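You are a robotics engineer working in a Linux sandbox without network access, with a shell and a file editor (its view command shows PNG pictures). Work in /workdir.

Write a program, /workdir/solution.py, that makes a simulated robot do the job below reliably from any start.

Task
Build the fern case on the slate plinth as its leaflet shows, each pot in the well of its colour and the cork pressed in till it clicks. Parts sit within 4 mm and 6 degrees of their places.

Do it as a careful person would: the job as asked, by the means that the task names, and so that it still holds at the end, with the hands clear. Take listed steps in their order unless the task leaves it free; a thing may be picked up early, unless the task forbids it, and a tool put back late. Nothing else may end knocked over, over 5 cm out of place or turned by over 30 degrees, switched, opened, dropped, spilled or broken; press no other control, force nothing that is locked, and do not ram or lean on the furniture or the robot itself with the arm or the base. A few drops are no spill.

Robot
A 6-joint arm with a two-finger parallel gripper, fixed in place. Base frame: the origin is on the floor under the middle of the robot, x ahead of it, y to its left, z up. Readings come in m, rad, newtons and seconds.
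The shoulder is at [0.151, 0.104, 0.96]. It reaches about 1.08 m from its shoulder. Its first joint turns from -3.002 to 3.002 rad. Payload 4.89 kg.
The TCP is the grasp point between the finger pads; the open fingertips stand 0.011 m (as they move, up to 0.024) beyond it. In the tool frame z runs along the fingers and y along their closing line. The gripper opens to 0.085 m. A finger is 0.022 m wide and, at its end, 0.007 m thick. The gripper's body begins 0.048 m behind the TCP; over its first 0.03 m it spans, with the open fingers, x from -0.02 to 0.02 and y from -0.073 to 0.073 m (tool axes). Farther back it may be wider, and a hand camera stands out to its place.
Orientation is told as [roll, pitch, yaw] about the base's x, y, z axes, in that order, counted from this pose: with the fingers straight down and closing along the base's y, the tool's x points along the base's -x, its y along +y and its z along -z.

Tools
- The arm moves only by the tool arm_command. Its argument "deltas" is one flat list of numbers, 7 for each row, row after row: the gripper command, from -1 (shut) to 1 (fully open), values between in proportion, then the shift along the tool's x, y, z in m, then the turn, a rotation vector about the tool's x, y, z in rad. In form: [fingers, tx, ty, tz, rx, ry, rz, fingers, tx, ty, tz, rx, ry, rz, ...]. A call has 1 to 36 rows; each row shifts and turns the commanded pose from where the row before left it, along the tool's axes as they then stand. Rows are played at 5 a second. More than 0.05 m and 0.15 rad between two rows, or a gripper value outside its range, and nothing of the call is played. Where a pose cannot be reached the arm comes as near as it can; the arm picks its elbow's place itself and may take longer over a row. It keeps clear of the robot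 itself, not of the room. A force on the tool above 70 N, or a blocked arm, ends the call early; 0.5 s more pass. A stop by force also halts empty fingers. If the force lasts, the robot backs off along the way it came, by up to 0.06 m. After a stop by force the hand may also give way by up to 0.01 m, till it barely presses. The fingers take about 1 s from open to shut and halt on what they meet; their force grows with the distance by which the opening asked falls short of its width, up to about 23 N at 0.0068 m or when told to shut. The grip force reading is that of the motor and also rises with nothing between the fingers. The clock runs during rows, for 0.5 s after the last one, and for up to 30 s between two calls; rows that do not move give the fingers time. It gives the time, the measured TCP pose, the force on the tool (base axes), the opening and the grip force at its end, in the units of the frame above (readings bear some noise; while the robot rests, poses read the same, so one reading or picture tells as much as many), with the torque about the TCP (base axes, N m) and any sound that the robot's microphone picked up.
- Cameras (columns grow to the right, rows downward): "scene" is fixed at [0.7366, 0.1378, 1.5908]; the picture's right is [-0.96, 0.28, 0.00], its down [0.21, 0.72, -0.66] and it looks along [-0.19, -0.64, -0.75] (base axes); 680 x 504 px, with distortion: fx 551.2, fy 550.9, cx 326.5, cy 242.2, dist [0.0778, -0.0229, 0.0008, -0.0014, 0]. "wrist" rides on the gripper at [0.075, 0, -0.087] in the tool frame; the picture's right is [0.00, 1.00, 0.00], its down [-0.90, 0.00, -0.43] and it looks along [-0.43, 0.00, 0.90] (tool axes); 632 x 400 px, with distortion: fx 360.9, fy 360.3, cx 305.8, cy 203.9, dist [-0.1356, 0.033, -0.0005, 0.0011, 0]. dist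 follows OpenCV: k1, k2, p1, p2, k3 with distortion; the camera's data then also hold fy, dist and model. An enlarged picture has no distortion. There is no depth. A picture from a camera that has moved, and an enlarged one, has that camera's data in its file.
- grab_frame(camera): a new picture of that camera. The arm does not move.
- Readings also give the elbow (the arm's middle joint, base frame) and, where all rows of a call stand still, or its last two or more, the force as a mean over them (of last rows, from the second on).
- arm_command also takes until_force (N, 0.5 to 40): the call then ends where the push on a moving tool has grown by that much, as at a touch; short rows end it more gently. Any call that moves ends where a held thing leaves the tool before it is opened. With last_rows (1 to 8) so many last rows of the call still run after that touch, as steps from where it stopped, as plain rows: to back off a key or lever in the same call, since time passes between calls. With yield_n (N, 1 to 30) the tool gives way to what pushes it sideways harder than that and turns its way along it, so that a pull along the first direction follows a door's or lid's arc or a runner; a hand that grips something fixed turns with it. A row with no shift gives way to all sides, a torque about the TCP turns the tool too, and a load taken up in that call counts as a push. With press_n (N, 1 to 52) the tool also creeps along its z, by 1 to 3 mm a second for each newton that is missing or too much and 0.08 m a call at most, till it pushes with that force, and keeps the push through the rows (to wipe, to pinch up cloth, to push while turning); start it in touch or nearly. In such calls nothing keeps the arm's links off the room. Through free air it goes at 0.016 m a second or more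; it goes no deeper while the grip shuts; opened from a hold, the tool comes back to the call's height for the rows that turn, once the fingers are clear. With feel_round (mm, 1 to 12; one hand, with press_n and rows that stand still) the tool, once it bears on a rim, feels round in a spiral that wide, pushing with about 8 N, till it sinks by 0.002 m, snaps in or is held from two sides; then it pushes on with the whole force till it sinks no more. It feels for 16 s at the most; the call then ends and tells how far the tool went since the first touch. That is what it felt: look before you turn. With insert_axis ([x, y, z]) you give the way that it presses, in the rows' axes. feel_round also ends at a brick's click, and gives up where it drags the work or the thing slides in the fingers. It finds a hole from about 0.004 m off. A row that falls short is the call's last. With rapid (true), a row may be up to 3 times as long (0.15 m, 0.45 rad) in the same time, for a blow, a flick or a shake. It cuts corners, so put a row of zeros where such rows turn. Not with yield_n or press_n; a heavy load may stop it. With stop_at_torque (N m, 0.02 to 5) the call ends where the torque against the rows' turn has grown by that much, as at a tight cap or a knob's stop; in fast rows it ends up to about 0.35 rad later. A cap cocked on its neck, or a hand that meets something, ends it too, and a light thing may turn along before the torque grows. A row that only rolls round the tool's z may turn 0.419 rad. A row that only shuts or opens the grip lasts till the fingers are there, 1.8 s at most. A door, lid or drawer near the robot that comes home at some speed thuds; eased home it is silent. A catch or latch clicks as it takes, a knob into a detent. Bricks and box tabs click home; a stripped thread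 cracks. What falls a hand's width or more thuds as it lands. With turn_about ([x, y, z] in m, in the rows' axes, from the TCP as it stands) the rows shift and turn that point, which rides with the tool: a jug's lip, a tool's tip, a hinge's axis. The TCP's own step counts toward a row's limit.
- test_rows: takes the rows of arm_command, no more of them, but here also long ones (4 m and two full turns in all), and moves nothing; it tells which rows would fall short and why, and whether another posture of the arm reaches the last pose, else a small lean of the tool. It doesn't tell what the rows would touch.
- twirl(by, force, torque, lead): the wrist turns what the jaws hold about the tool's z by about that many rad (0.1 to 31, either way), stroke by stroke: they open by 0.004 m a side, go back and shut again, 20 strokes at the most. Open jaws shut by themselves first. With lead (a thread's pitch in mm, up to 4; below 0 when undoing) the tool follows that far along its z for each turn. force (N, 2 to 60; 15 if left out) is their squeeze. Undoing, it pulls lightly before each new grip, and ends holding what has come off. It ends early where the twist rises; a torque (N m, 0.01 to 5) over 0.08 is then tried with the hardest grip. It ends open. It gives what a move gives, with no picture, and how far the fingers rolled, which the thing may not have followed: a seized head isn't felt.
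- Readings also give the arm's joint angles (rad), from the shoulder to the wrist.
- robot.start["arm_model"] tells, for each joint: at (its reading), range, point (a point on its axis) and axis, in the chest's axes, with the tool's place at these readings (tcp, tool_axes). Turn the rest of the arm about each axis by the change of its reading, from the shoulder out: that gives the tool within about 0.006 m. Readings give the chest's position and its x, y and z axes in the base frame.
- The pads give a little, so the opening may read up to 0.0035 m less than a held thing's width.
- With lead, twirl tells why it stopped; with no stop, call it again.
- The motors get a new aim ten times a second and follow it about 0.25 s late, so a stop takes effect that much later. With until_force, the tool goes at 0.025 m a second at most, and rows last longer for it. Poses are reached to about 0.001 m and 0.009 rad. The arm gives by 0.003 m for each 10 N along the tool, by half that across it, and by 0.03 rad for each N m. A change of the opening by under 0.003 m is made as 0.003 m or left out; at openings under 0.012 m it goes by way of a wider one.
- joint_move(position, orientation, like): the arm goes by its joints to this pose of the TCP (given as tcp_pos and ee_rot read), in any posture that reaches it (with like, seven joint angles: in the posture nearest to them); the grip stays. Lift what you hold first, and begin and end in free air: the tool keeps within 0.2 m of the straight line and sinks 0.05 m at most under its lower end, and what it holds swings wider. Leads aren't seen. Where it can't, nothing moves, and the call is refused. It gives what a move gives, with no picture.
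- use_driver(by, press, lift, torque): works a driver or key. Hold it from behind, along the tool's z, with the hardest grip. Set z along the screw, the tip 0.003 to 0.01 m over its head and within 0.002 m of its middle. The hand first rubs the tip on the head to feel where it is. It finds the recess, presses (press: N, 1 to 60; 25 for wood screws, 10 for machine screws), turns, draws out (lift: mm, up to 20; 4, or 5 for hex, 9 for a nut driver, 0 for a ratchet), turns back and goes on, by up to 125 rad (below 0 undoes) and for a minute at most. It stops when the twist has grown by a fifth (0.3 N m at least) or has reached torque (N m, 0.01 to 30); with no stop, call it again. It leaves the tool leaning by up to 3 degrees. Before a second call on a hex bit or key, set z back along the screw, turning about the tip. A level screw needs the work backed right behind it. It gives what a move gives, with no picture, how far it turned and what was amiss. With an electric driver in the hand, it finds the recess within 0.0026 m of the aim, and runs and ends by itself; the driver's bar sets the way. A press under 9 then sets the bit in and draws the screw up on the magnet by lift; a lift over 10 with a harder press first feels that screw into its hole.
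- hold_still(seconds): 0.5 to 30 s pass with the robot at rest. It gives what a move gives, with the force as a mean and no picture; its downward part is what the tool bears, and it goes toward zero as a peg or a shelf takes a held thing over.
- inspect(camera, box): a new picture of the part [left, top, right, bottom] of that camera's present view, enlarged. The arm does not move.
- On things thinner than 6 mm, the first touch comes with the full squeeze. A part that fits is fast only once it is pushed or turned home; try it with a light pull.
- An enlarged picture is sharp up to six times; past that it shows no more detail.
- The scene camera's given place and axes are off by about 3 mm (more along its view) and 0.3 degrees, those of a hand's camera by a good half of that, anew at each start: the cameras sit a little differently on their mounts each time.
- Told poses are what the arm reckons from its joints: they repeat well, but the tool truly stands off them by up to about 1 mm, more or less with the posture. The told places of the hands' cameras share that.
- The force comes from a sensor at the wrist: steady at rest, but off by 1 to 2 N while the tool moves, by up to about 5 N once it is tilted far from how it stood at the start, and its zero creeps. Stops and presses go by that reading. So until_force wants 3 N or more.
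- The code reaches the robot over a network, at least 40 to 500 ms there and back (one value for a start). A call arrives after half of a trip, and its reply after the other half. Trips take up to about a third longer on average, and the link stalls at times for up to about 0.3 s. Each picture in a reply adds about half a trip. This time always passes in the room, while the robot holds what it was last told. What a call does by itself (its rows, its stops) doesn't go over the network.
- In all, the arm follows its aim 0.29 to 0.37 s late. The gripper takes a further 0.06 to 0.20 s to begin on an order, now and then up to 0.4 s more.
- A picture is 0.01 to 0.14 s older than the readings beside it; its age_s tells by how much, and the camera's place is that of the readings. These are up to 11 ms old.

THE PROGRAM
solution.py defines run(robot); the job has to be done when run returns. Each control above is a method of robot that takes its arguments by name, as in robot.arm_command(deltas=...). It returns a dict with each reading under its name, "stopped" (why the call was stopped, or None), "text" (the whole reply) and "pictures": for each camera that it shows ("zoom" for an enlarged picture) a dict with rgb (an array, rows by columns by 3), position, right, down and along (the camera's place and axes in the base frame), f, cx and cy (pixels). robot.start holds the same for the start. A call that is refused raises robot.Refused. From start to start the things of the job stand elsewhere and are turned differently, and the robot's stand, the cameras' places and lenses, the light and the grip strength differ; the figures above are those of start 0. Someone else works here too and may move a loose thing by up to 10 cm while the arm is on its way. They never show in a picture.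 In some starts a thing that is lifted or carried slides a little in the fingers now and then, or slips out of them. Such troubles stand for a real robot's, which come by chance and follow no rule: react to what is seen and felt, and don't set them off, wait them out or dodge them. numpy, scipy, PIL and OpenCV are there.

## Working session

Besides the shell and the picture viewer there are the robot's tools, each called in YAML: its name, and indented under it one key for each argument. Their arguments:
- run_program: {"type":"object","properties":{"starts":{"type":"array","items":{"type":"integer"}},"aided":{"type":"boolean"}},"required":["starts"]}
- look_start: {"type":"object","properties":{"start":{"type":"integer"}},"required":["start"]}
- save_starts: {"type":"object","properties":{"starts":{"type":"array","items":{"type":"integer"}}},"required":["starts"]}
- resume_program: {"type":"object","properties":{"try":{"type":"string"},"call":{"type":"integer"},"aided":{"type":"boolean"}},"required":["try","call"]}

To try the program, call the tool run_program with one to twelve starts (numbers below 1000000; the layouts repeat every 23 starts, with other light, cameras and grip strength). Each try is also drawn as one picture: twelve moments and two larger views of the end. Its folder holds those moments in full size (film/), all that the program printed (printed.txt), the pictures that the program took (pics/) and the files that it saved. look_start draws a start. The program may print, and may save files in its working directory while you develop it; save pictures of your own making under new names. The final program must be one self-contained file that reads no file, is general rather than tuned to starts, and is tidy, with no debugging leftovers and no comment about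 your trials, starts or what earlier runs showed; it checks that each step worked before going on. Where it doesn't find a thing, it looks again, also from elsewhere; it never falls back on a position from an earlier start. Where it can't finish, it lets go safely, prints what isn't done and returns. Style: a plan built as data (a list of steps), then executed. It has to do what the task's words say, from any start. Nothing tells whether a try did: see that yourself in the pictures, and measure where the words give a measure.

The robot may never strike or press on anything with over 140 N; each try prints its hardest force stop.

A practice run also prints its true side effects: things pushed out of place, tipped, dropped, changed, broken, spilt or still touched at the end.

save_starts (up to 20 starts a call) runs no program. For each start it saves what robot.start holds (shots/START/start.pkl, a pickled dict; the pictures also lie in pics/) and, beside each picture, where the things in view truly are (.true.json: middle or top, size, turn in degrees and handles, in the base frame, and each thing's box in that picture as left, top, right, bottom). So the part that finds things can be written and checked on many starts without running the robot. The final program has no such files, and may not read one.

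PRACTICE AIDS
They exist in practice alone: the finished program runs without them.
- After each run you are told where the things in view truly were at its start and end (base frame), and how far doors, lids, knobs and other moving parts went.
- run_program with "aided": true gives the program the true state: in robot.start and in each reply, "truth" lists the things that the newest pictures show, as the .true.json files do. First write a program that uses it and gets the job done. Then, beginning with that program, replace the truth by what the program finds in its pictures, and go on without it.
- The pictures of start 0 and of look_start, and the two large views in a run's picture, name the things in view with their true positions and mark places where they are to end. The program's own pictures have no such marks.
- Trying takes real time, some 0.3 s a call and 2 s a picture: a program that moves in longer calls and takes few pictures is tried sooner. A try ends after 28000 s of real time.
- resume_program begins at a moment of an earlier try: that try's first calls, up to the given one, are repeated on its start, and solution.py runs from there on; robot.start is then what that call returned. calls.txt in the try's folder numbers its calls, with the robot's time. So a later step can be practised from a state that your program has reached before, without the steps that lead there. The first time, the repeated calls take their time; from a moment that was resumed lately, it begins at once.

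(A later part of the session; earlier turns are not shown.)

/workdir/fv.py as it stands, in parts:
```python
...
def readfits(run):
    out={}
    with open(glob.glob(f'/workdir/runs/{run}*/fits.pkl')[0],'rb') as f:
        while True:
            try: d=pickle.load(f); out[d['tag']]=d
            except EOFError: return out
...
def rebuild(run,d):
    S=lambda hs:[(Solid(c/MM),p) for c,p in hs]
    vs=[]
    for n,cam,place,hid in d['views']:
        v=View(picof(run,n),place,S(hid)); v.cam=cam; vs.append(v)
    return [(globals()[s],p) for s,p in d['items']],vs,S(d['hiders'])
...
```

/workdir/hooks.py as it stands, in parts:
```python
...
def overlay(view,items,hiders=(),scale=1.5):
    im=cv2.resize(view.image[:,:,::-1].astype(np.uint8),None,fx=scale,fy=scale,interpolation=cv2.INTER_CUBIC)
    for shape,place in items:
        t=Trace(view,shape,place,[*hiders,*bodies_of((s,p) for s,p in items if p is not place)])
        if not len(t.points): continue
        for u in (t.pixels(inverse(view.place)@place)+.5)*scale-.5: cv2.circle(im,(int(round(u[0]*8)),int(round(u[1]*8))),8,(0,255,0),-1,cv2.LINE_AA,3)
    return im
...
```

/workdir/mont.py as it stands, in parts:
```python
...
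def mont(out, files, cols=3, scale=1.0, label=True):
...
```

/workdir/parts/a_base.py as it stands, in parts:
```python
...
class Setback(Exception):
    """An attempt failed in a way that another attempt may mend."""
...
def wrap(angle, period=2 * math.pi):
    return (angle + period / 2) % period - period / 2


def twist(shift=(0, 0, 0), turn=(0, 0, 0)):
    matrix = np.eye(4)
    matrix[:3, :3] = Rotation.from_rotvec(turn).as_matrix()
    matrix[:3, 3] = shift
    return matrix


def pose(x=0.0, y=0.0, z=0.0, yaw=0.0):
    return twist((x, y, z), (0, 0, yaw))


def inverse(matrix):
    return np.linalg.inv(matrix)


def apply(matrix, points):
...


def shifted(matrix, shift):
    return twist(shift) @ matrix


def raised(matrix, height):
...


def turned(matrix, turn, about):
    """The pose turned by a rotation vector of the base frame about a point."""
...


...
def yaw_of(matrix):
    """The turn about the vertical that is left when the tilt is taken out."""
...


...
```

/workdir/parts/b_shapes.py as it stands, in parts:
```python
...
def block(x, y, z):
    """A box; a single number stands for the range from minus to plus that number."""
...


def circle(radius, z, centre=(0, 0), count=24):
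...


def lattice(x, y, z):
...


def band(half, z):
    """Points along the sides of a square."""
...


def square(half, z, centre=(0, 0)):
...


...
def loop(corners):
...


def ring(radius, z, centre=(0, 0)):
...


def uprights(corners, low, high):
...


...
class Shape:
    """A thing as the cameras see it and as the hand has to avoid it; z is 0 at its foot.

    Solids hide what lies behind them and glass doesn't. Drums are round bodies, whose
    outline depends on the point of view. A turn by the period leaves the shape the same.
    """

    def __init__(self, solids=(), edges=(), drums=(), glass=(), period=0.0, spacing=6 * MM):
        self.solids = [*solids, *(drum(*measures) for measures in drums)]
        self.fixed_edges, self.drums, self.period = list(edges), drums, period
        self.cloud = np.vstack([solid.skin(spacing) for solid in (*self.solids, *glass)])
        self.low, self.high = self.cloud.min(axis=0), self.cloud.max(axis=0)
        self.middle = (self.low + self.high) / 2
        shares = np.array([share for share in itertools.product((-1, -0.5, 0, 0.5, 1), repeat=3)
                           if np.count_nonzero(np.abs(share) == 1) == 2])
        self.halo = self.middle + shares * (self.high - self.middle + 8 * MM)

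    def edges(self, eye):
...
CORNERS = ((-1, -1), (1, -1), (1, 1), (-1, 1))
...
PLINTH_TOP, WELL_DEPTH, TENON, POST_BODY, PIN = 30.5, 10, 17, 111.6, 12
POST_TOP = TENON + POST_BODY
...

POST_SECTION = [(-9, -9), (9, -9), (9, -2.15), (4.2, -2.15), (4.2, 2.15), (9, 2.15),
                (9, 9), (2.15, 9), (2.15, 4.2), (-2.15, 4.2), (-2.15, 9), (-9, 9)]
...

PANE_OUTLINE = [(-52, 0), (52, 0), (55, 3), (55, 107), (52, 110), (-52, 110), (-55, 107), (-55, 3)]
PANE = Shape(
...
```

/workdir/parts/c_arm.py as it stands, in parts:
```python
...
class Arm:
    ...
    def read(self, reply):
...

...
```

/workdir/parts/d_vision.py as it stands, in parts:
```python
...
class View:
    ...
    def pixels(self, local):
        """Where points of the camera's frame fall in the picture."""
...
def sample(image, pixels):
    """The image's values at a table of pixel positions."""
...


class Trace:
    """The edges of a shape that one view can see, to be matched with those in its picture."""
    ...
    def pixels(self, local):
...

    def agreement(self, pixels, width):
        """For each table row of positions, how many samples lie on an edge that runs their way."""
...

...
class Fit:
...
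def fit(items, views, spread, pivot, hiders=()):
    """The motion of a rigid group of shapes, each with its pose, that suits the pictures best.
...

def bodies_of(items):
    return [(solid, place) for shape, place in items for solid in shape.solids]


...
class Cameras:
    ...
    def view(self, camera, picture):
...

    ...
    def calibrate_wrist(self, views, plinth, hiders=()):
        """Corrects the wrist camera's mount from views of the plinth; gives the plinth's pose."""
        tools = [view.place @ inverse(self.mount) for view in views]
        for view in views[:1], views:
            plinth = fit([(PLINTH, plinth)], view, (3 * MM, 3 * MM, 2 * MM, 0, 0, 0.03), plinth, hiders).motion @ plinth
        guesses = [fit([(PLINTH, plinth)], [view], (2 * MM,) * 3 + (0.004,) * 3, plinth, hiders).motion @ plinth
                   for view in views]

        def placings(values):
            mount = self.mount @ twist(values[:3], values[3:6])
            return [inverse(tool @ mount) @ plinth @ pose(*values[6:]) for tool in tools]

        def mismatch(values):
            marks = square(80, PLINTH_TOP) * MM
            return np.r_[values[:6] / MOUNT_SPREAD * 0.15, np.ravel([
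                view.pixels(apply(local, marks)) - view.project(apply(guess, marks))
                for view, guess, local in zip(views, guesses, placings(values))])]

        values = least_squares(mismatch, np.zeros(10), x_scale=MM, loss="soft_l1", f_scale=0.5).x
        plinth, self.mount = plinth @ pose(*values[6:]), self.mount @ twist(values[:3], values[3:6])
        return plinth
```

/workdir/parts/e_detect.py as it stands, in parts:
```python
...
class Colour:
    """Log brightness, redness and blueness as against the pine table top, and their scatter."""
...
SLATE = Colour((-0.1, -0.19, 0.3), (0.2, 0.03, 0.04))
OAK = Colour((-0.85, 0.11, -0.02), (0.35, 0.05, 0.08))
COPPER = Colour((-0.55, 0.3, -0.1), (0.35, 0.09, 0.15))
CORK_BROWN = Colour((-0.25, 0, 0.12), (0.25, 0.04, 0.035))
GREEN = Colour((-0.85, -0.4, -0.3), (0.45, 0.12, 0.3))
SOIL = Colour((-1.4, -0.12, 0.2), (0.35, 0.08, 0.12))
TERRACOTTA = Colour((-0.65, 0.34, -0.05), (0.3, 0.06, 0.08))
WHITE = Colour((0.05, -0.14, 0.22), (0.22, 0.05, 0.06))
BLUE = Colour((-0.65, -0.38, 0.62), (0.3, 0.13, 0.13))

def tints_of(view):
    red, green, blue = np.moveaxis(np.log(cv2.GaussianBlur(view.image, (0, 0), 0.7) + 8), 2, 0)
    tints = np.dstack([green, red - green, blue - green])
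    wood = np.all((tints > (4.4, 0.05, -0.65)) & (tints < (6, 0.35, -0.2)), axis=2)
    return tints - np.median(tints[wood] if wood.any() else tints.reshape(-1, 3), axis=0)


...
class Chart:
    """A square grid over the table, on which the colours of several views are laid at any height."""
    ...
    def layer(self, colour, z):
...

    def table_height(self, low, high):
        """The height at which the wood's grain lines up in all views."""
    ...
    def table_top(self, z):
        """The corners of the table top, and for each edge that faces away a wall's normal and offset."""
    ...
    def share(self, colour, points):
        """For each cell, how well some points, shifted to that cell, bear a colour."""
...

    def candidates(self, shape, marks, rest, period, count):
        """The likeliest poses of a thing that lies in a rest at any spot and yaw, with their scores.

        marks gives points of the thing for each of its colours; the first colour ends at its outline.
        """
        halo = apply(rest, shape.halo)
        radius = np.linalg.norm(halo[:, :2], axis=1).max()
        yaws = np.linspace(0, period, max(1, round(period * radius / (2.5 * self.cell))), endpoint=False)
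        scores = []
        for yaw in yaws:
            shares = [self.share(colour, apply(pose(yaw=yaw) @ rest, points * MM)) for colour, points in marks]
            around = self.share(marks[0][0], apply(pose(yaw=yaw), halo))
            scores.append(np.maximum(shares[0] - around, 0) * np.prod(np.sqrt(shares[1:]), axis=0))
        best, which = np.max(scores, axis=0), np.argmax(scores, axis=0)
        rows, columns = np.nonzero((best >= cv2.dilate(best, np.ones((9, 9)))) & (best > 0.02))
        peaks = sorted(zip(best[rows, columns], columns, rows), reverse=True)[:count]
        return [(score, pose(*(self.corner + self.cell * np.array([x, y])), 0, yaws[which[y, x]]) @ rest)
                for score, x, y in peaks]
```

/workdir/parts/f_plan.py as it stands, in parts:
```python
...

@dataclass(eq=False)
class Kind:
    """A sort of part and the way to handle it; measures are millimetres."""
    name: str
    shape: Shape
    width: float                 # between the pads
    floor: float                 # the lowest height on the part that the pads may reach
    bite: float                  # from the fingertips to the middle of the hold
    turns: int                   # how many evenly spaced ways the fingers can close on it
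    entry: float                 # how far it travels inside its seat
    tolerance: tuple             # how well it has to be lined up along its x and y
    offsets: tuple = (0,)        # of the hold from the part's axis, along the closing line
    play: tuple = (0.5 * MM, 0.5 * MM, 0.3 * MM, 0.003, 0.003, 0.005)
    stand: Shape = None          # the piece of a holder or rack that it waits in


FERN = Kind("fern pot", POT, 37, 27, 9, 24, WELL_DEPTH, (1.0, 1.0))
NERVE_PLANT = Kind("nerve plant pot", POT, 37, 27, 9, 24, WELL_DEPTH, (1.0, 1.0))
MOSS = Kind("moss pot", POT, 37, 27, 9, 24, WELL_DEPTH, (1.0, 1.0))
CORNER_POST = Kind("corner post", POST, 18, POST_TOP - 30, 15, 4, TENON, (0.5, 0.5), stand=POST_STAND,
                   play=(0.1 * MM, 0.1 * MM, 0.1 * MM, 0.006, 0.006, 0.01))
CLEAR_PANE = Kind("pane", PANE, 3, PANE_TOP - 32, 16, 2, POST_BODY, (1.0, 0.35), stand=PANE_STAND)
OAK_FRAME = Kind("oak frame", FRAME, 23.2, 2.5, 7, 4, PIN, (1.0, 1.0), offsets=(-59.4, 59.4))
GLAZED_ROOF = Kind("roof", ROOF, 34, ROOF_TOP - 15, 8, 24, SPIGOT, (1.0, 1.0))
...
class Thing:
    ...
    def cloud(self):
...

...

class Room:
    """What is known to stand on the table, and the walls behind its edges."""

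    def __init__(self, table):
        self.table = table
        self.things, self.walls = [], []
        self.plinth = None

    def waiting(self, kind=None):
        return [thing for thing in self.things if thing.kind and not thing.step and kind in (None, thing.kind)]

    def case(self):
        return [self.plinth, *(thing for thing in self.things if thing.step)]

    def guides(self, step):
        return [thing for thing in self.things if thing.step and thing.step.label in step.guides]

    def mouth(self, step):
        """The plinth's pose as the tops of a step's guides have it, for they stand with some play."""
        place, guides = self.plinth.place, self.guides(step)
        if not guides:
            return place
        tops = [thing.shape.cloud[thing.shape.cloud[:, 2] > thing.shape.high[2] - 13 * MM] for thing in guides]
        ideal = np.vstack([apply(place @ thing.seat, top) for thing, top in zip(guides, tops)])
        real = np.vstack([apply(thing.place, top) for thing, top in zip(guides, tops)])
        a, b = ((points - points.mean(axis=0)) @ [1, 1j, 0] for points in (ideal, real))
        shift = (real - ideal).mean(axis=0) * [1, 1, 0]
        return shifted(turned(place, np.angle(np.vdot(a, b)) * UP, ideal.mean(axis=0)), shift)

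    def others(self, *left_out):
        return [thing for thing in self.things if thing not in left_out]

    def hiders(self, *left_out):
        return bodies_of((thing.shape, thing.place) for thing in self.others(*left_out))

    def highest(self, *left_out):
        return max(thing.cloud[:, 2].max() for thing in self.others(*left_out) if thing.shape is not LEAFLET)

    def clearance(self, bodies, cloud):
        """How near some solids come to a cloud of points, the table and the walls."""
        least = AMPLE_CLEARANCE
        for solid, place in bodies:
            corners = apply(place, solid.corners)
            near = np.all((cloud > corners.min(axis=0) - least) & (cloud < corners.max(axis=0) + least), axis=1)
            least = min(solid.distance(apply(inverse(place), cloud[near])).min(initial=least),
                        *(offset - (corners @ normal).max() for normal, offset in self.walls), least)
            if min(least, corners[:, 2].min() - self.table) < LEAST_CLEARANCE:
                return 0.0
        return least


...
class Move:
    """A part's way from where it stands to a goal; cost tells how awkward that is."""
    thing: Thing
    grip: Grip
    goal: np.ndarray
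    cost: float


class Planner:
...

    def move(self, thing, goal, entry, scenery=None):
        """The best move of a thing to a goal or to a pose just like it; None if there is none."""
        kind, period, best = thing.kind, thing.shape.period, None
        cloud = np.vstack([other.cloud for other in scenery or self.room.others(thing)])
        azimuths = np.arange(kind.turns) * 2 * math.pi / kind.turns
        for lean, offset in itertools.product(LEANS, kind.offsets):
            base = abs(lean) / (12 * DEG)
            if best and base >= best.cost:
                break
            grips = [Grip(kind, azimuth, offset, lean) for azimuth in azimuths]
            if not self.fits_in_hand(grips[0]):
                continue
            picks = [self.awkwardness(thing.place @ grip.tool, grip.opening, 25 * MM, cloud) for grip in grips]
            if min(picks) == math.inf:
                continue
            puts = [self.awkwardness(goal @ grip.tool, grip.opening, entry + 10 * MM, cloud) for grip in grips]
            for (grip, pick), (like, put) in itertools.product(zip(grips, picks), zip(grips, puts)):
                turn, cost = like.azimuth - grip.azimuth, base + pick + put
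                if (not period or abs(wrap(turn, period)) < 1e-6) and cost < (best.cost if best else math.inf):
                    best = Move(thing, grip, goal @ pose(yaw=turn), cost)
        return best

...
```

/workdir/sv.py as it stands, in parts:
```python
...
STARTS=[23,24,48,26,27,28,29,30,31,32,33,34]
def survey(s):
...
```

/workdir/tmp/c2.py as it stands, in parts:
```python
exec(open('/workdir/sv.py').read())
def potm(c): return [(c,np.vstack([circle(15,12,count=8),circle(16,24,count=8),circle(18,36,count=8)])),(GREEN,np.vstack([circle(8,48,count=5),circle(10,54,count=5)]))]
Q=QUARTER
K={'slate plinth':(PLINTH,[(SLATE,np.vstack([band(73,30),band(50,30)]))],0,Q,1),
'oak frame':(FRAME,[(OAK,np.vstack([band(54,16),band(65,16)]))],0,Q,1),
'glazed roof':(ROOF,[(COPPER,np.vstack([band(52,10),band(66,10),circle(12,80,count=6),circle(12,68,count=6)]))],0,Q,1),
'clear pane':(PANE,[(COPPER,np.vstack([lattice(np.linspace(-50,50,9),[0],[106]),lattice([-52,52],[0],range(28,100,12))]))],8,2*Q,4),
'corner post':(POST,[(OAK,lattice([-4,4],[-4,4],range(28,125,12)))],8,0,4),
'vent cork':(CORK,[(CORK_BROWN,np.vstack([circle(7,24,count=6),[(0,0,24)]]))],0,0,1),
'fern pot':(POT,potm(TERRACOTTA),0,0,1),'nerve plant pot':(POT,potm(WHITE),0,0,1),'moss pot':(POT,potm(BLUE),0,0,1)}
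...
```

View /workdir/tmp/a.png

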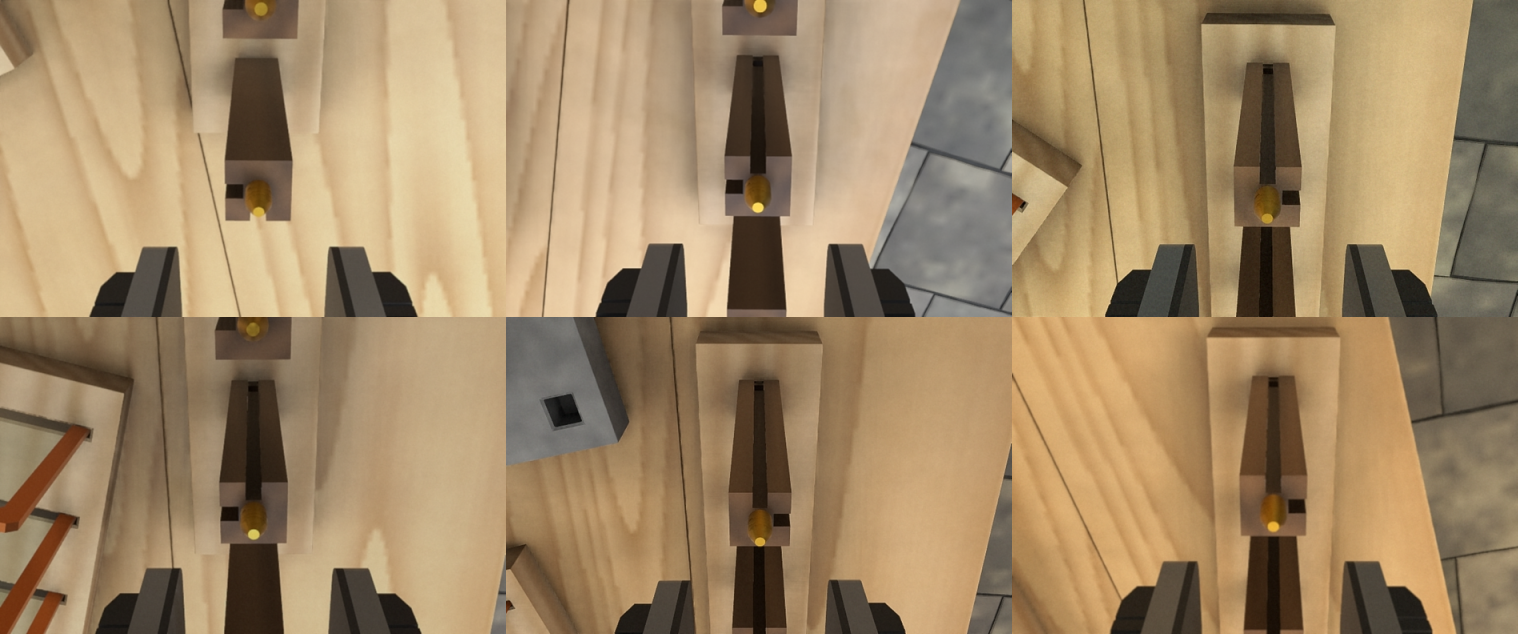

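```bash
cd /workdir; cp -r parts tmp/parts_ctx3; python3 - <<'E'
import re
def sub(f,a,b,n=1):
    s=open(f).read(); assert s.count(a)>=1,(f,a); open(f,'w').write(s.replace(a,b,n))
f='parts/b_shapes.py'
sub(f,'''    outline depends on the point of view. A turn by the period leaves the shape the same.
    """

    def __init__(self, solids=(), edges=(), drums=(), glass=(), period=0.0, spacing=6 * MM):
''','''    outline depends on the point of view. A turn by the period leaves the shape the same.
    A blank is the shape without the details that tell its four sides apart.
    """

    def __init__(self, solids=(), edges=(), drums=(), glass=(), period=0.0, blank=None, spacing=6 * MM):
''')
sub(f,"self.fixed_edges, self.drums, self.period = list(edges), drums, period","self.fixed_edges, self.drums, self.period, self.blank = list(edges), drums, period, blank")
s=open(f).read()
a=s.index('POST_SECTION = '); b=s.index('PANE_OUTLINE = ')
s=s[:a]+'''
def post(section, **traits):
    return Shape(
        [block(9, 9, (TENON, POST_TOP)), block(6.5, 6.5, (0, TENON))],
        [loop([(x, y, POST_TOP) for x, y in section]), uprights(section, TENON, POST_TOP),
         loop(square(9, TENON)), loop(square(6.5, 0)), uprights(square(6.5, 0), 0, TENON),
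         ring(1.5, POST_TOP + PIN)],
        drums=[(3.5, POST_TOP, 1.5, POST_TOP + PIN)], **traits)


POST = post([(-9, -9), (9, -9), (9, -2.15), (4.2, -2.15), (4.2, 2.15), (9, 2.15),
             (9, 9), (2.15, 9), (2.15, 4.2), (-2.15, 4.2), (-2.15, 9), (-9, 9)],
            period=2 * math.pi, blank=post(9 * np.array(CORNERS)))

'''+s[b:]
open(f,'w').write(s)

f='parts/d_vision.py'
sub(f,'''def bodies_of(items):''','''def measure(shape, place, views, spread, pivot, hiders):
    """A fit of one shape that also finds out which way its sides face."""
    if shape.blank is None:
        return fit([(shape, place)], views, spread, pivot, hiders)

    def evidence(there):
        traces = [Trace(view, shape, there, hiders) for view in views]
        return sum(trace.agreement(trace.pixels(inverse(trace.view.place) @ there)[None], 0.3 * MM)[0]
                   - 0.4 * len(trace.points) for trace in traces if len(trace.points))

    starts = [place @ pose(yaw=yaw) for yaw in np.arange(5) * QUARTER / 5]
    found, start = max(((fit([(shape.blank, start)], views, spread, pivot, hiders), start) for start in starts),
                       key=lambda pair: pair[0].support)
    best = max((found.motion @ start @ pose(yaw=quarters * QUARTER) for quarters in range(4)), key=evidence)
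    return Fit(best @ inverse(place), found.support, found.count)


def bodies_of(items):''')
E
cat > tmp/q2.py <<'E'
exec(open('/workdir/fv.py').read().split("if __name__")[0])
import re
rng=np.random.default_rng(0)
for run in ['012_start5','012_start6','012_start7','012_start8','012_start25','012_start11','012_start10']:
    F=readfits(run)
    tags=[int(m.group(1)) for m in re.finditer(r'fit(\d+) measure_waiting POST',open(f'/workdir/runs/{run}/log.txt').read())]
    o=[]
    for t in tags:
        d=F[t]; items,vs,hid=rebuild(run,d); P=d['motion']@items[0][1]
        for k in range(3):
            Q=shifted(P,(*rng.normal(size=2)*.003,0))@pose(yaw=rng.uniform(0,7))
            f=measure(POST,Q,vs,(4*MM,4*MM,0,0,0,.12),Q,hid); R=inverse(P)@f.motion@Q
            o.append('%.2f:%d(%.1f)'%(f.support,round(math.degrees(yaw_of(R))),np.linalg.norm(R[:3,3])*1e3))
    print(run,*o)
E
time python3 tmp/q2.py
```

```text
012_start5 0.84:0(0.0) 0.84:0(0.0) 0.84:0(0.0) 0.73:0(0.1) 0.73:0(0.1) 0.73:0(0.1) 0.86:0(0.0) 0.86:0(0.0) 0.86:0(0.0) 0.88:0(0.0) 0.88:0(0.0) 0.89:0(0.0)
012_start6 0.84:0(0.0) 0.84:0(0.0) 0.84:0(0.0) 0.79:0(0.0) 0.79:0(0.0) 0.80:0(0.0) 0.73:0(0.0) 0.72:0(0.0) 0.72:0(0.0) 0.74:0(0.0) 0.75:0(0.0) 0.74:0(0.0)
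012_start7 0.81:0(0.0) 0.82:0(0.0) 0.81:0(0.0) 0.86:0(0.0) 0.85:0(0.0) 0.85:0(0.0) 0.78:0(0.0) 0.79:0(0.0) 0.78:0(0.0) 0.76:0(0.0) 0.75:0(0.0) 0.76:0(0.0)
012_start8 0.83:0(0.0) 0.83:0(0.0) 0.83:0(0.0) 0.83:0(0.0) 0.83:0(0.0) 0.83:0(0.0) 0.71:0(0.0) 0.71:0(0.0) 0.72:0(0.0) 0.86:0(0.0) 0.86:0(0.0) 0.86:0(0.0)
012_start25 0.83:0(0.0) 0.84:0(0.0) 0.83:0(0.0) 0.84:0(0.0) 0.84:0(0.0) 0.84:0(0.0) 0.76:0(0.0) 0.76:0(0.0) 0.77:0(0.0) 0.75:0(0.0) 0.74:0(0.0) 0.75:0(0.0)
012_start11 0.83:0(0.0) 0.83:0(0.0) 0.83:0(0.0) 0.85:0(0.0) 0.86:0(0.0) 0.85:0(0.0) 0.76:0(0.0) 0.76:0(0.0) 0.76:0(0.0) 0.78:0(0.0) 0.78:0(0.0) 0.77:0(0.0)
012_start10 0.84:0(0.0) 0.83:0(0.0) 0.84:0(0.0) 0.72:0(0.0) 0.72:0(0.0) 0.72:0(0.0) 0.87:0(0.0) 0.87:0(0.0) 0.87:0(0.0) 0.85:0(0.0) 0.85:0(0.0) 0.85:0(0.0)
real	0m16.404s
user	0m28.493s
sys	0m0.337s
```

```bash
cd /workdir; python3 - <<'E'
def sub(f,a,b,n=1):
    s=open(f).read(); assert s.count(a)>=1,(f,a); open(f,'w').write(s.replace(a,b,n))
f='parts/e_detect.py'
s=open(f).read()
a=s.index('    def candidates(')
s=s[:a]+'''    def bears(self, colour, points):
        """How well some points bear a colour."""
        return np.mean([sample(self.layer(colour, round(z / 0.006) * 0.006), (np.array([[[x, y]]]) - self.corner) / self.cell)
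                        for x, y, z in points])

    def candidates(self, shape, marks, rest, period):
        """The likeliest poses of a thing that lies in a rest at any spot and yaw, with their scores.

        marks gives points of the thing for each of its colours; the first colour ends at its outline.
        """
        halo = apply(rest, shape.halo)
        radius = np.linalg.norm(halo[:, :2], axis=1).max()
        yaws = np.linspace(0, period, max(1, round(period * radius / (2.5 * self.cell))), endpoint=False)
        scores = []
        for yaw in yaws:
            shares = [self.share(colour, apply(pose(yaw=yaw) @ rest, points * MM)) for colour, points in marks]
            around = self.share(marks[0][0], apply(pose(yaw=yaw), halo))
            scores.append(np.maximum(shares[0] - around, 0) * np.prod(np.sqrt(shares[1:]), axis=0))
        best, which = np.max(scores, axis=0), np.argmax(scores, axis=0)
        rows, columns = np.nonzero((best >= cv2.dilate(best, np.ones((9, 9)))) & (best > 0.04))
        for score, x, y in sorted(zip(best[rows, columns], columns, rows), reverse=True):
            yield score, pose(*(self.corner + self.cell * np.array([x, y])), 0, yaws[which[y, x]]) @ rest


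'''
s=s.replace('''def tints_of(view):''','''def pot_marks(colour):
    return [(colour, np.vstack([circle(15, 12, count=8), circle(16, 24, count=8), circle(18, 36, count=8)])),
            (GREEN, np.vstack([circle(8, 48, count=5), circle(10, 54, count=5)]))]


PLINTH_MARKS = [(SLATE, np.vstack([band(73, PLINTH_TOP), band(50, PLINTH_TOP)]))]
LEAFLET_MARKS = [(WHITE, lattice(np.linspace(-195, 195, 9), [-2], np.linspace(15, 285, 6)))]
POST_MARKS = [(OAK, lattice((-4, 4), (-4, 4), range(28, 125, 12)))]
PANE_MARKS = [(COPPER, np.vstack([lattice(np.linspace(-50, 50, 9), [0], [106]),
                                  lattice((-52, 52), [0], range(28, 100, 12))]))]
FRAME_MARKS = [(OAK, np.vstack([band(54, FRAME_THICKNESS), band(65, FRAME_THICKNESS)]))]
ROOF_MARKS = [(COPPER, np.vstack([band(52, 10), band(66, 10), circle(12, 80, count=6), circle(12, 68, count=6)]))]
CORK_MARKS = [(CORK_BROWN, np.vstack([circle(9, 24, count=8), circle(3, 24, count=2)]))]


def tints_of(view):''')
s=s.replace("SOIL = Colour((-1.4, -0.12, 0.2), (0.35, 0.08, 0.12))\n","")
open(f,'w').write(s)

f='parts/f_plan.py'
s=open(f).read()
s=s.replace('''    shape: Shape
    width: float  ''','''    shape: Shape
    marks: list
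    width: float  ''')
a=s.index('FERN = Kind('); b=s.index('@dataclass(eq=False)\nclass Step')
s=s[:a]+'''FERN = Kind("fern pot", POT, pot_marks(TERRACOTTA), 37, 27, 9, 24, WELL_DEPTH, (1.0, 1.0))
NERVE_PLANT = Kind("nerve plant pot", POT, pot_marks(WHITE), 37, 27, 9, 24, WELL_DEPTH, (1.0, 1.0))
MOSS = Kind("moss pot", POT, pot_marks(BLUE), 37, 27, 9, 24, WELL_DEPTH, (1.0, 1.0))
CORNER_POST = Kind("corner post", POST, POST_MARKS, 18, POST_TOP - 30, 15, 4, TENON, (0.5, 0.5), stand=POST_STAND,
                   play=(0.1 * MM, 0.1 * MM, 0.1 * MM, 0.006, 0.006, 0.01))
CLEAR_PANE = Kind("pane", PANE, PANE_MARKS, 3, PANE_TOP - 32, 16, 2, POST_BODY, (1.0, 0.35), stand=PANE_STAND)
OAK_FRAME = Kind("oak frame", FRAME, FRAME_MARKS, 23.2, 2.5, 7, 4, PIN, (1.0, 1.0), offsets=(-59.4, 59.4))
GLAZED_ROOF = Kind("roof", ROOF, ROOF_MARKS, 34, ROOF_TOP - 15, 8, 24, SPIGOT, (1.0, 1.0))
VENT_CORK = Kind("cork", CORK, CORK_MARKS, 26, SHANK + 2.5, 7, 24, SHANK, (0.7, 0.7))
PARTS_LIST = {GLAZED_ROOF: 1, OAK_FRAME: 1, CLEAR_PANE: 4, CORNER_POST: 4, FERN: 1, MOSS: 1, NERVE_PLANT: 1, VENT_CORK: 1}
POTS = FERN, NERVE_PLANT, MOSS


'''+s[b:]
s=s.replace('''    def __init__(self, table):
        self.table = table
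        self.things, self.walls = [], []
        self.plinth = None
''','''    def __init__(self, table, outline, walls):
        self.table, self.outline, self.walls = table, outline.astype(np.float32), walls
        self.things, self.plinth = [], None

    def add(self, thing):
        self.things.append(thing)
        return thing

    def is_free(self, point):
        """Whether a point lies over the table and beside all that is known to stand there."""
        def depth(outline):
            return cv2.pointPolygonTest(outline, tuple(point[:2]), True)

        footprints = (cv2.convexHull(thing.cloud[:, :2].astype(np.float32)) for thing in self.things)
        return depth(self.outline) > -10 * MM and all(depth(footprint) < -4 * MM for footprint in footprints)
''')
open(f,'w').write(s)
E
git mv 2>/dev/null; mv parts/g_job.py parts/h_job.py
cat > parts/g_find.py <<'E'
class Finder:
    """Finds things in some views, first by their colours and then by their edges."""

    def __init__(self, room, chart):
        self.room, self.chart = room, chart

    def find(self, shape, marks, rest, period, count, rise=0.0):
        """Up to count poses of things that stand on free spots, the surest first, with their worth."""
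        room, found = self.room, []
        candidates = self.chart.candidates(shape, marks, raised(rest, room.table), period)
        free = ((score, place) for score, place in candidates if room.is_free(apply(place, shape.middle)))
        size = np.linalg.norm(shape.high - shape.low)
        spread = np.array([4 * MM, 4 * MM, rise, 0, 0, 0.1 if shape.blank else 0.05 * bool(period)]) * max(1, size / 0.2)
        for score, place in itertools.islice(free, 2 * count + 2):
            edges = measure(shape, place, self.chart.views, spread, pose(*apply(place, shape.middle)), room.hiders())
            found.append((score, edges.support, edges.count, edges.motion @ place))
        return sorted(found, key=lambda entry: -entry[0] * entry[1] ** 2)


E
cat > tmp/c4.py <<'E'
exec(open('/workdir/sv.py').read())
KN={'fern pot':FERN,'nerve plant pot':NERVE_PLANT,'moss pot':MOSS,'corner post':CORNER_POST,'clear pane':CLEAR_PANE,'oak frame':OAK_FRAME,'glazed roof':GLAZED_ROOF,'vent cork':VENT_CORK}
ims=[]
for s in (list(map(int,sys.argv[1:])) or STARTS):
    vs,tr,L=survey(s); t0=time.time(); e,a=vs[-1].eye,vs[-1].place[:3,2]; c=e+a*(.76-e[2])/a[2]
    z=Chart(vs[:6],c,.45,6*MM).table_height(.55,.95)
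    ch=Chart(vs,c,.75); room=Room(z,*ch.table_top(z)); F=Finder(room,ch)
    r=F.find(PLINTH,PLINTH_MARKS,pose(),QUARTER,1,5*MM); T=[t for t in tr if t['name']=='slate plinth'][0]
    print(s,'plinth',*['%.2f/%.2f/%d'%x[:3] for x in r],((r[0][3][:3,3]-[*T['centre'][:2],.74])*1e3).round(1),'%.1f'%(time.time()-t0))
    room.plinth=room.add(Thing(PLINTH,r[0][3])); room.table=r[0][3][2,3]
    F2=Finder(room,Chart(vs,c,.9,8*MM))
    r=F2.find(LEAFLET,LEAFLET_MARKS,twist(turn=(-30*DEG,0,0)),2*math.pi,2)
    print('   leaf',*['%.2f/%.2f/%d(%.2f %.2f %.0f)'%(*x[:3],*x[3][:2,3],yaw_of(x[3])/DEG) for x in r],[(t['name'],t['centre'],t['yaw']) for t in tr if 'leaf' in t['name']],'%.1f'%(time.time()-t0))
    ims.append(overlay(vs[-1],[(LEAFLET,x[3]) for x in r[:2]],1))
mont('/workdir/tmp/a.png',ims,4,.6)
E
python3 tmp/c4.py
```

```text
23 plinth 0.75/0.84/794 0.30/0.28/397 0.30/0.25/478 0.30/0.20/935 [-3.4  2.4  1.5] 2.8
   leaf 0.41/0.76/220(0.77 -0.62 -137) 0.33/0.48/56(0.83 -0.78 6) 0.35/0.39/101(0.81 -0.71 9) 0.41/0.24/97(0.83 -0.62 42) 0.33/0.15/207(0.78 -0.50 -176) 0.32/0.08/55(0.17 -0.78 -58) [] 3.7
24 plinth 0.70/0.77/1048 0.31/0.34/184 0.31/0.27/153 0.31/0.14/185 [-2.5  1.2 -0.3] 2.1
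   leaf 0.43/0.83/285(0.80 -0.56 -136) 0.33/0.57/217(0.88 -0.48 -136) 0.43/0.20/257(0.42 -0.69 132) 0.33/0.17/238(0.27 -0.52 136) 0.33/0.15/267(0.32 -0.58 135) 0.32/0.13/234(0.85 -0.62 -33) [] 3.1
48 plinth 0.75/0.76/895 0.25/0.27/461 0.23/0.25/300 0.24/0.23/208 [ 0.3  1.5 -0.3] 2.3
   leaf 0.42/0.75/172(0.79 -0.64 -132) 0.33/0.53/183(0.71 -0.72 -131) 0.31/0.22/194(0.68 -0.60 -102) 0.31/0.18/209(0.82 -0.49 -178) 0.39/0.16/134(0.82 -0.66 11) 0.31/0.16/219(0.82 -0.48 -179) [] 3.2
26 plinth 0.73/0.74/1006 0.26/0.27/764 0.26/0.25/653 0.28/0.20/232 [-2.9  1.6  2. ] 2.4
   leaf 0.39/0.74/316(0.72 -0.49 -125) 0.35/0.48/355(0.76 -0.44 -126) 0.38/0.19/330(0.32 -0.67 136) 0.34/0.17/132(1.10 -0.01 -169) 0.37/0.15/275(0.45 -0.81 131) 0.37/0.08/275(0.37 -0.73 171) [('fern case leaflet', [0.799, -0.551, 0.873], -126.0)] 3.4
27 plinth 0.78/0.73/942 0.27/0.34/398 0.26/0.24/300 0.30/0.12/347 [-1.5  1.2  2.7] 2.3
   leaf 0.51/0.84/179(0.77 -0.62 -130) 0.36/0.29/92(0.82 -0.70 8) 0.36/0.14/132(0.91 -0.53 -168) 0.42/0.13/221(0.83 -0.48 -164) 0.34/0.13/156(0.96 -0.59 137) 0.33/0.00/10(0.18 -0.90 -25) [] 3.2
28 plinth 0.71/0.77/1037 0.26/0.32/581 0.27/0.29/527 0.24/0.28/613 [-1.7  2.3 -0.2] 2.6
   leaf 0.49/0.84/254(0.76 -0.61 -128) 0.32/0.50/76(1.20 -0.20 16) 0.34/0.27/66(1.24 -0.05 -178) 0.33/0.17/77(0.86 -0.77 8) 0.38/0.13/234(0.26 -0.86 106) 0.35/0.06/56(0.12 -0.93 -8) [] 3.5
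29 plinth 0.72/0.83/943 0.29/0.28/1037 0.25/0.11/119 0.28/0.09/124 [-1.3  0.5  5.3] 2.2
   leaf 0.43/0.86/219(0.81 -0.58 -141) 0.43/0.54/229(0.75 -0.63 -141) 0.36/0.46/220(0.77 -0.62 -144) 0.42/0.19/176(0.42 -0.94 134) 0.39/0.17/216(0.39 -0.89 141) 0.36/0.16/205(0.13 -0.64 134) [] 3.1
30 plinth 0.79/0.79/1008 0.29/0.26/1027 0.26/0.26/268 0.24/0.16/223 [-2.2  2.4 -1.7] 2.1
   leaf 0.47/0.80/178(0.81 -0.63 -133) 0.38/0.48/199(0.88 -0.55 -133) 0.43/0.34/209(0.79 -0.58 -136) 0.41/0.21/52(0.86 -0.63 36) 0.39/0.19/90(0.86 -0.71 10) 0.38/0.10/305(0.93 -0.48 158) [] 2.9
31 plinth 0.74/0.80/992 0.29/0.26/1100 0.26/0.26/520 0.27/0.20/678 [-3.6  3.1 -0.3] 2.6
   leaf 0.43/0.86/271(0.87 -0.43 -128) 0.40/0.55/244(0.91 -0.38 -128) 0.37/0.47/277(0.80 -0.52 -128) 0.33/0.20/218(0.27 -0.55 135) 0.39/0.18/223(0.39 -0.67 137) 0.37/0.18/303(0.84 -0.33 -163) [] 3.5
32 plinth 0.76/0.78/1019 0.24/0.31/557 0.30/0.28/1037 0.26/0.28/572 [-0.6  1.7 -2.3] 2.5
   leaf 0.50/0.87/251(0.84 -0.46 -137) 0.33/0.46/84(0.80 -0.56 57) 0.33/0.38/49(0.94 -0.73 1) 0.31/0.24/159(0.95 -0.51 101) 0.31/0.18/223(0.72 -0.62 -109) 0.32/0.10/184(0.40 -0.84 93) [] 3.5
33 plinth 0.77/0.81/998 0.37/0.30/1059 0.27/0.15/343 0.25/0.14/575 [ 3.6 -0.7 -6.6] 2.6
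   leaf 0.43/0.82/295(0.66 -0.65 -135) 0.41/0.54/266(0.71 -0.60 -135) 0.35/0.47/296(0.76 -0.55 -135) 0.32/0.42/256(0.61 -0.73 -130) 0.34/0.15/142(0.75 -0.71 11) 0.38/0.13/253(0.36 -0.89 135) [('fern case leaflet', [0.725, -0.715, 0.873], -135.0)] 3.8
34 plinth 0.68/0.77/931 0.28/0.29/623 0.29/0.22/596 0.28/0.20/536 [1.1 5.  1.9] 2.3
   leaf 0.43/0.78/247(0.82 -0.54 -132) 0.42/0.48/259(0.87 -0.48 -129) 0.37/0.22/245(0.47 -0.81 136) 0.38/0.21/270(0.44 -0.78 134) 0.37/0.20/269(0.40 -0.74 136) 0.38/0.19/272(0.34 -0.68 135) [] 3.2
```

View /workdir/tmp/a.png

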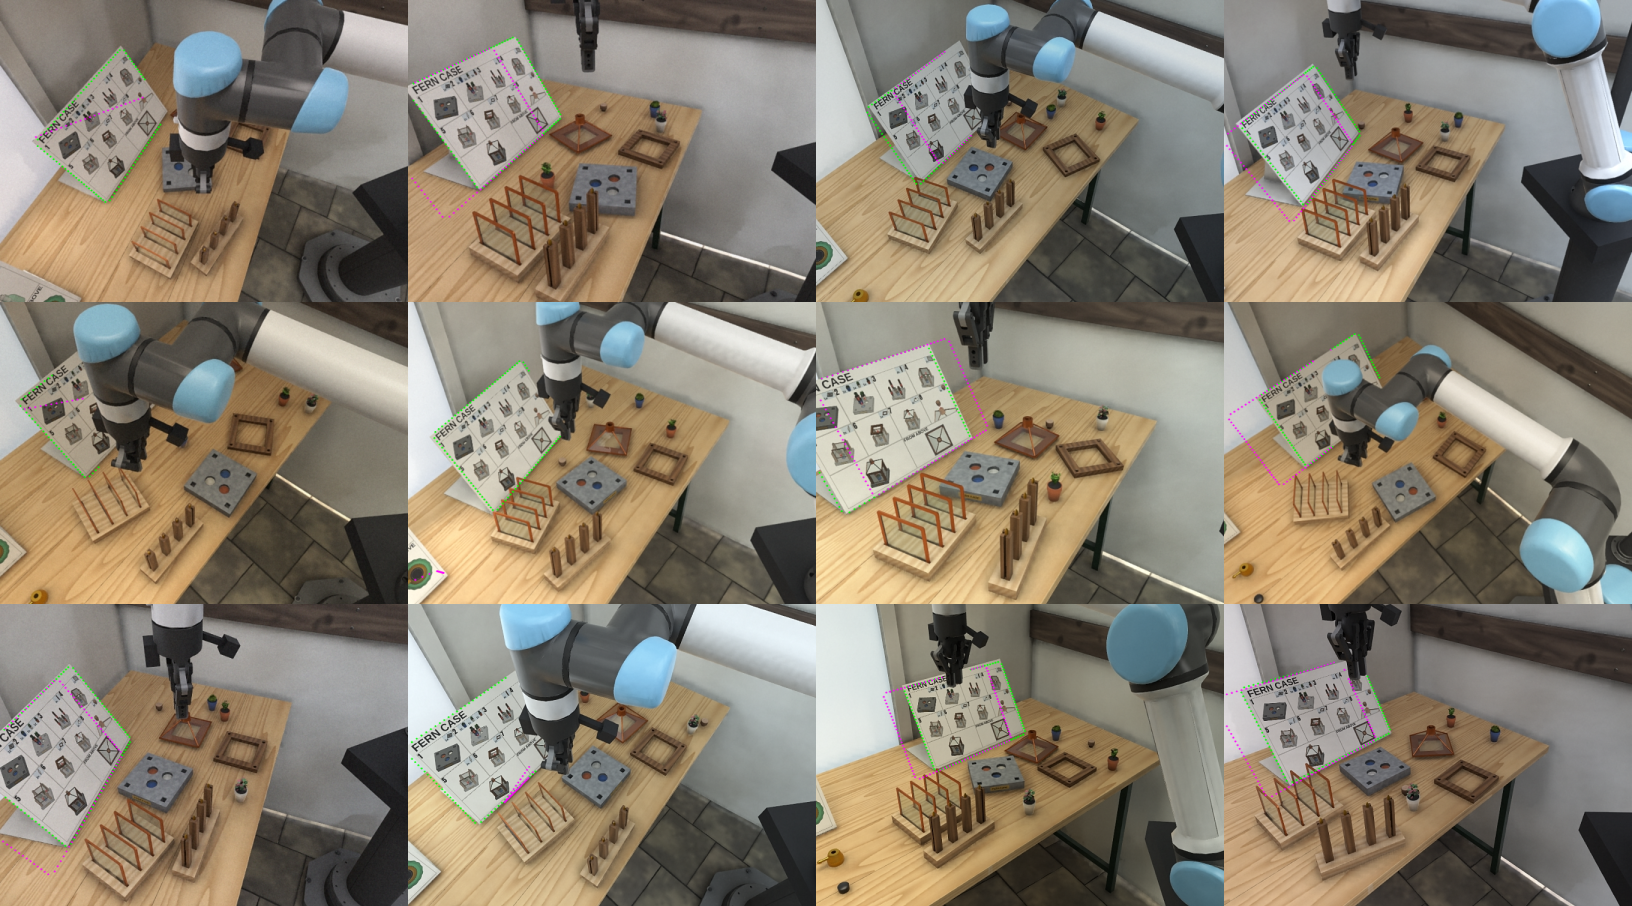

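```bash
cd /workdir; cat > parts/g_find.py <<'E'
# ------------------------------------------------------------------------ taking stock

TRUSTED = 0.42                   # the share of a thing's edges that a picture has to bear out


class Finder:
    """Finds things in the views of a chart, first by their colours and then by their edges."""

    def __init__(self, room, chart):
        self.room, self.chart = room, chart

    def find(self, shape, marks, rest, period, count, rise=0.0):
        """Yields up to count poses of things that stand on free spots, the surest first."""
        room, found = self.room, []
        candidates = self.chart.candidates(shape, marks, raised(rest, room.table), period)
        free = ((score, place) for score, place in candidates if room.is_free(apply(place, shape.middle)))
        spread = np.array([4 * MM, 4 * MM, rise, 0, 0, 0.1 if shape.blank else 0.05 * bool(period)])
        for score, place in itertools.islice(free, 2 * count + 3 if count else 0):
            edges = measure(shape, place, self.chart.views, spread * max(1, np.ptp(shape.halo) / 0.2),
                            pose(*apply(place, shape.middle)), room.hiders())
            self.note(shape, score, edges, place)
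            if edges.support >= TRUSTED:
                found.append((score * edges.support ** 2, edges.motion @ place))
        places = (place for _, place in sorted(found, key=lambda entry: -entry[0]))
        return itertools.islice((place for place in places if room.is_free(apply(place, shape.middle))), count)

    def note(self, *what):
        pass

    def plinth(self):
        for place in self.find(PLINTH, PLINTH_MARKS, pose(), QUARTER, 1, rise=5 * MM):
            return place
        raise Setback("the plinth isn't found")

    def leaflet(self):
        for place in self.find(LEAFLET, LEAFLET_MARKS, twist(turn=(-30 * DEG, 0, 0)), 2 * math.pi, 1):
            self.room.add(Thing(LEAFLET, place))

    def wells(self):
        """Turns the plinth's frame to face its front, and tells which well has which pot's colour."""
        plinth = self.room.plinth

        def likeness(place, wells):
            return sum(self.chart.bears(kind.marks[0][0], apply(place, circle(6, PLINTH_TOP - WELL_DEPTH, well, 8) * MM))
                       for kind, well in zip(POTS, wells))

        readings = [(plinth.place @ pose(yaw=quarters * QUARTER), wells)
                    for quarters in range(4) for wells in itertools.permutations(WELLS)]
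        readings.sort(key=lambda reading: -likeness(*reading))
        self.note([round(float(likeness(*reading)), 2) for reading in readings[:3]], readings[0][1])
        if likeness(*readings[0]) < likeness(*readings[1]) + 0.2:
            raise Setback("the wells' colours can't be told")
        plinth.place = readings[0][0]
        return dict(zip(POTS, readings[0][1]))

    def still_there(self, things):
        """Whether the views show a group of things about where it is thought to be."""
        found = fit([(thing.shape, thing.place) for thing in things], self.chart.views, (MM, MM, 0, 0, 0, 0.01),
                    pose(*things[0].middle), self.room.hiders(*things))
        self.note(things[0].shape, found)
        return found.support >= TRUSTED

    def case(self):
        """Follows the plinth and all that is built on it, should it have been moved."""
        room, case = self.room, self.room.case()
        if self.still_there([room.plinth]) or self.still_there(case):
            return
        room.things = room.others(*case)
        try:
            place = self.plinth()
        finally:
            room.things += case
        was = room.plinth.place
        motion = pose(*place[:2, 3], was[2, 3], yaw_of(was) + wrap(yaw_of(place) - yaw_of(was), QUARTER)) @ inverse(was)
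        for member in case:
            member.place = motion @ member.place

    def parts(self):
        """Keeps the parts that still stand where they were, and looks for the rest."""
        room = self.room
        for thing in [thing for thing in room.waiting() if not self.still_there([thing])]:
            room.things.remove(thing)
        for kind, number in PARTS_LIST.items():
            missing = number - sum(thing.kind is kind for thing in room.things)
            rest = pose(z=STAND_FLOOR * MM if kind.stand else 0)
            period = 0 if kind.shape.blank else kind.shape.period
            for place in self.find(kind.shape, kind.marks, rest, period, missing):
                room.add(Thing(kind.shape, place, kind))


E
python3 - <<'E'
def sub(f,a,b,n=1):
    s=open(f).read(); assert s.count(a)>=1,(f,a); open(f,'w').write(s.replace(a,b,n))
f='parts/f_plan.py'
s=open(f).read()
a=s.index('class Room:'); b=s.index('    def clearance(')
s=s[:a]+'''class Room:
    """What is known to stand on the table, and the walls behind its edges."""

    def __init__(self, table, outline=(), walls=()):
        self.table, self.outline, self.walls = table, np.float32(outline), walls
        self.things, self.plinth = [], None
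        self.stands = []

    def add(self, thing):
        self.things.append(thing)
        return thing

    def note_stand(self, thing):
        """Keeps in mind the piece of a holder or rack around a part, for it stays when the part goes."""
        if thing.kind.stand and abs(thing.place[2, 3] - self.table - STAND_FLOOR * MM) < 3 * MM:
            stand = Thing(thing.kind.stand, raised(thing.place, -STAND_FLOOR * MM))
            self.stands = [stand, *(other for other in self.stands if gap(other.place, stand.place)[0] > 30 * MM)]

    def is_free(self, point):
        """Whether a point lies over the table and beside all that is known to stand there."""
        def depth(outline):
            return cv2.pointPolygonTest(outline, tuple(point[:2]), True)

        footprints = (cv2.convexHull(thing.cloud[:, :2].astype(np.float32)) for thing in self.things)
        return depth(self.outline) > -10 * MM and all(depth(footprint) < -8 * MM for footprint in footprints)

    def waiting(self, kind=None):
        return [thing for thing in self.things if thing.kind and not thing.step and kind in (None, thing.kind)]

    def case(self):
        return [self.plinth, *(thing for thing in self.things if thing.step)]

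    def guides(self, step):
        return [thing for thing in self.things if thing.step and thing.step.label in step.guides]

    def mouth(self, guides):
        """The plinth's pose as the tops of some guides have it, for they stand with some play."""
        place = self.plinth.place
        if not guides:
            return place
        tops = [thing.shape.cloud[thing.shape.cloud[:, 2] > thing.shape.high[2] - 13 * MM] for thing in guides]
        ideal = np.vstack([apply(place @ thing.seat, top) for thing, top in zip(guides, tops)])
        real = np.vstack([apply(thing.place, top) for thing, top in zip(guides, tops)])
        a, b = ((points - points.mean(axis=0)) @ [1, 1j, 0] for points in (ideal, real))
        shift = (real - ideal).mean(axis=0) * [1, 1, 0]
        return shifted(turned(place, np.angle(np.vdot(a, b)) * UP, ideal.mean(axis=0)), shift)

    def others(self, *left_out):
        return [thing for thing in self.things if thing not in left_out]

    def hiders(self, *left_out):
        return bodies_of((thing.shape, thing.place) for thing in self.others(*left_out) + self.stands)

    def cloud(self, *left_out):
        return np.vstack([np.empty((0, 3)), *(thing.cloud for thing in self.others(*left_out) + self.stands)])

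    def highest(self, a, b, *left_out):
        """The height of the things along the way between two points; no less than that of a waiting post."""
        cloud, way = self.cloud(*left_out), (b - a)[:2]
        shares = np.clip((cloud - a)[:, :2] @ way / (way @ way + 1e-9), 0, 1)
        near = np.linalg.norm((cloud - a)[:, :2] - shares[:, None] * way, axis=1) < 0.14
        return cloud[near, 2].max(initial=self.table + STAND_FLOOR * MM + POST.high[2])

'''+s[b:]
s=s.replace('''    def move(self, thing, goal, entry, scenery=None):''','''    def move(self, thing, goal):''')
s=s.replace('''        cloud = np.vstack([other.cloud for other in scenery or self.room.others(thing)])
''','''        cloud, entry = self.room.cloud(thing), kind.entry * MM
''')
s=s.replace('''    goal: np.ndarray
    cost: float
''','''    goal: np.ndarray
    cost: float
    origin: np.ndarray = None
''')
open(f,'w').write(s)
f='parts/d_vision.py'
sub(f,'''        plinth, self.mount = plinth @ pose(*values[6:]), self.mount @ twist(values[:3], values[3:6])
        return plinth''','''        if np.abs(mismatch(values)).max() > 6:
            raise Setback("the views of the plinth don't agree")
        plinth, self.mount = plinth @ pose(*values[6:]), self.mount @ twist(values[:3], values[3:6])
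        return plinth''')
E
grep -n "snap\|heard" runs/012_start5/log.txt | cut -c1-400; grep -n "left the tool" -B8 -A2 runs/01[12]*/log.txt | cut -c1-260
```

```text
736: c302 arm n13 {'until_force': 30} t524 p[0.577, -0.4979, 0.994] r[0.0, -0.094, -1.211] F[-0.6, 0.4, 3.4] T[0.0, -0.01, 0.01] w0.0255 stopped in row 13: the force on the tool changed by as much as was asked; the commanded pose now lies on the r {'heard': 'snap', 'stopped in row 13': "the force on the tool changed by as much as was asked; the commanded pose now lies on the row's line, as far alo
runs/011_start1/log.txt-602-   fit210 measure_waiting ROOF x1 v[251] (0.37 -1.03 0.00 | 0.00 0.00 0.23) sup 0.78 n 204
runs/011_start1/log.txt-603- c252 arm n5  t364 p[0.6144, -0.5663, 0.8499] r[0.0, 0.007, -1.18] F[-0.3, -0.1, 0.1] T[-0.01, -0.04, -0.01] w0.0460  
runs/011_start1/log.txt-604-> lower 
runs/011_start1/log.txt-605- c253 arm n5 {'until_force': 6.0} t365 p[0.6146, -0.5662, 0.8293] r[0.0, 0.007, -1.18] F[-0.3, -0.2, -0.1] T[0.02, -0.04, 0.0] w0.0460  
runs/011_start1/log.txt-606-  = lower 0.1
runs/011_start1/log.txt-607- c254 arm n1  t367 p[0.6146, -0.5662, 0.8295] r[0.0, 0.007, -1.18] F[-0.5, -0.5, 0.2] T[0.0, 0.06, -0.01] w0.0319  
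runs/011_start1/log.txt-608- c255 arm n3  t368 p[0.6145, -0.5661, 0.8592] r[0.0, 0.007, -1.18] F[0.0, 0.3, -1.8] T[-0.06, 0.0, -0.01] w0.0319  
runs/011_start1/log.txt-609-> insert roof 
runs/011_start1/log.txt:610: c256 arm n16  t369 p[0.6145, -0.5667, 0.9677] r[0.001, 0.002, -1.18] F[-0.1, 0.2, -0.1] T[-0.06, 0.0, -0.03] w0.0000 stopped in row 5: the held thing left the tool; the commanded pose is now the measured one {'stopped in row 5': 't
runs/011_start1/log.txt:611:SETBACK the arm was stopped in row 5: the held thing left the tool; the commanded pose is now the measured one
--
runs/011_start4/log.txt-559-   fit206 measure_waiting PANE x1 v[236] (0.68 1.13 0.00 | 0.00 0.00 0.49) sup 0.89 n 115
runs/011_start4/log.txt-560- c237 arm n4  t387 p[0.7621, -0.3727, 0.8877] r[-0.002, -0.003, -1.079] F[0.0, 0.1, 0.7] T[-0.01, 0.01, 0.01] w0.0147  
runs/011_start4/log.txt-561-> lower 
runs/011_start4/log.txt-562- c238 arm n8 {'until_force': 6.0} t390 p[0.7617, -0.3725, 0.8496] r[-0.002, -0.005, -1.079] F[0.0, 1.2, 0.6] T[-0.17, 0.0, 0.01] w0.0147  
runs/011_start4/log.txt-563-  = lower -1.2
runs/011_start4/log.txt-564- c239 arm n1  t391 p[0.762, -0.3723, 0.8498] r[0.005, 0.002, -1.077] F[-0.4, 1.6, 0.7] T[-0.19, -0.15, 0.04] w0.0032  
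runs/011_start4/log.txt-565- c240 arm n3  t393 p[0.7619, -0.3722, 0.8797] r[0.005, 0.002, -1.079] F[-0.1, 1.1, -0.8] T[-0.17, 0.01, 0.01] w0.0032  
runs/011_start4/log.txt-566-> insert right pane 
runs/011_start4/log.txt:567: c241 arm n18  t394 p[0.7619, -0.3721, 0.9914] r[0.005, 0.002, -1.079] F[0.2, 0.4, -0.3] T[-0.07, 0.03, -0.01] w0.0000 stopped in row 4: the held thing left the tool; the commanded pose is now the measured one {'stopped in row 4': '
runs/011_start4/log.txt:568:SETBACK the arm was stopped in row 4: the held thing left the tool; the commanded pose is now the measured one
```

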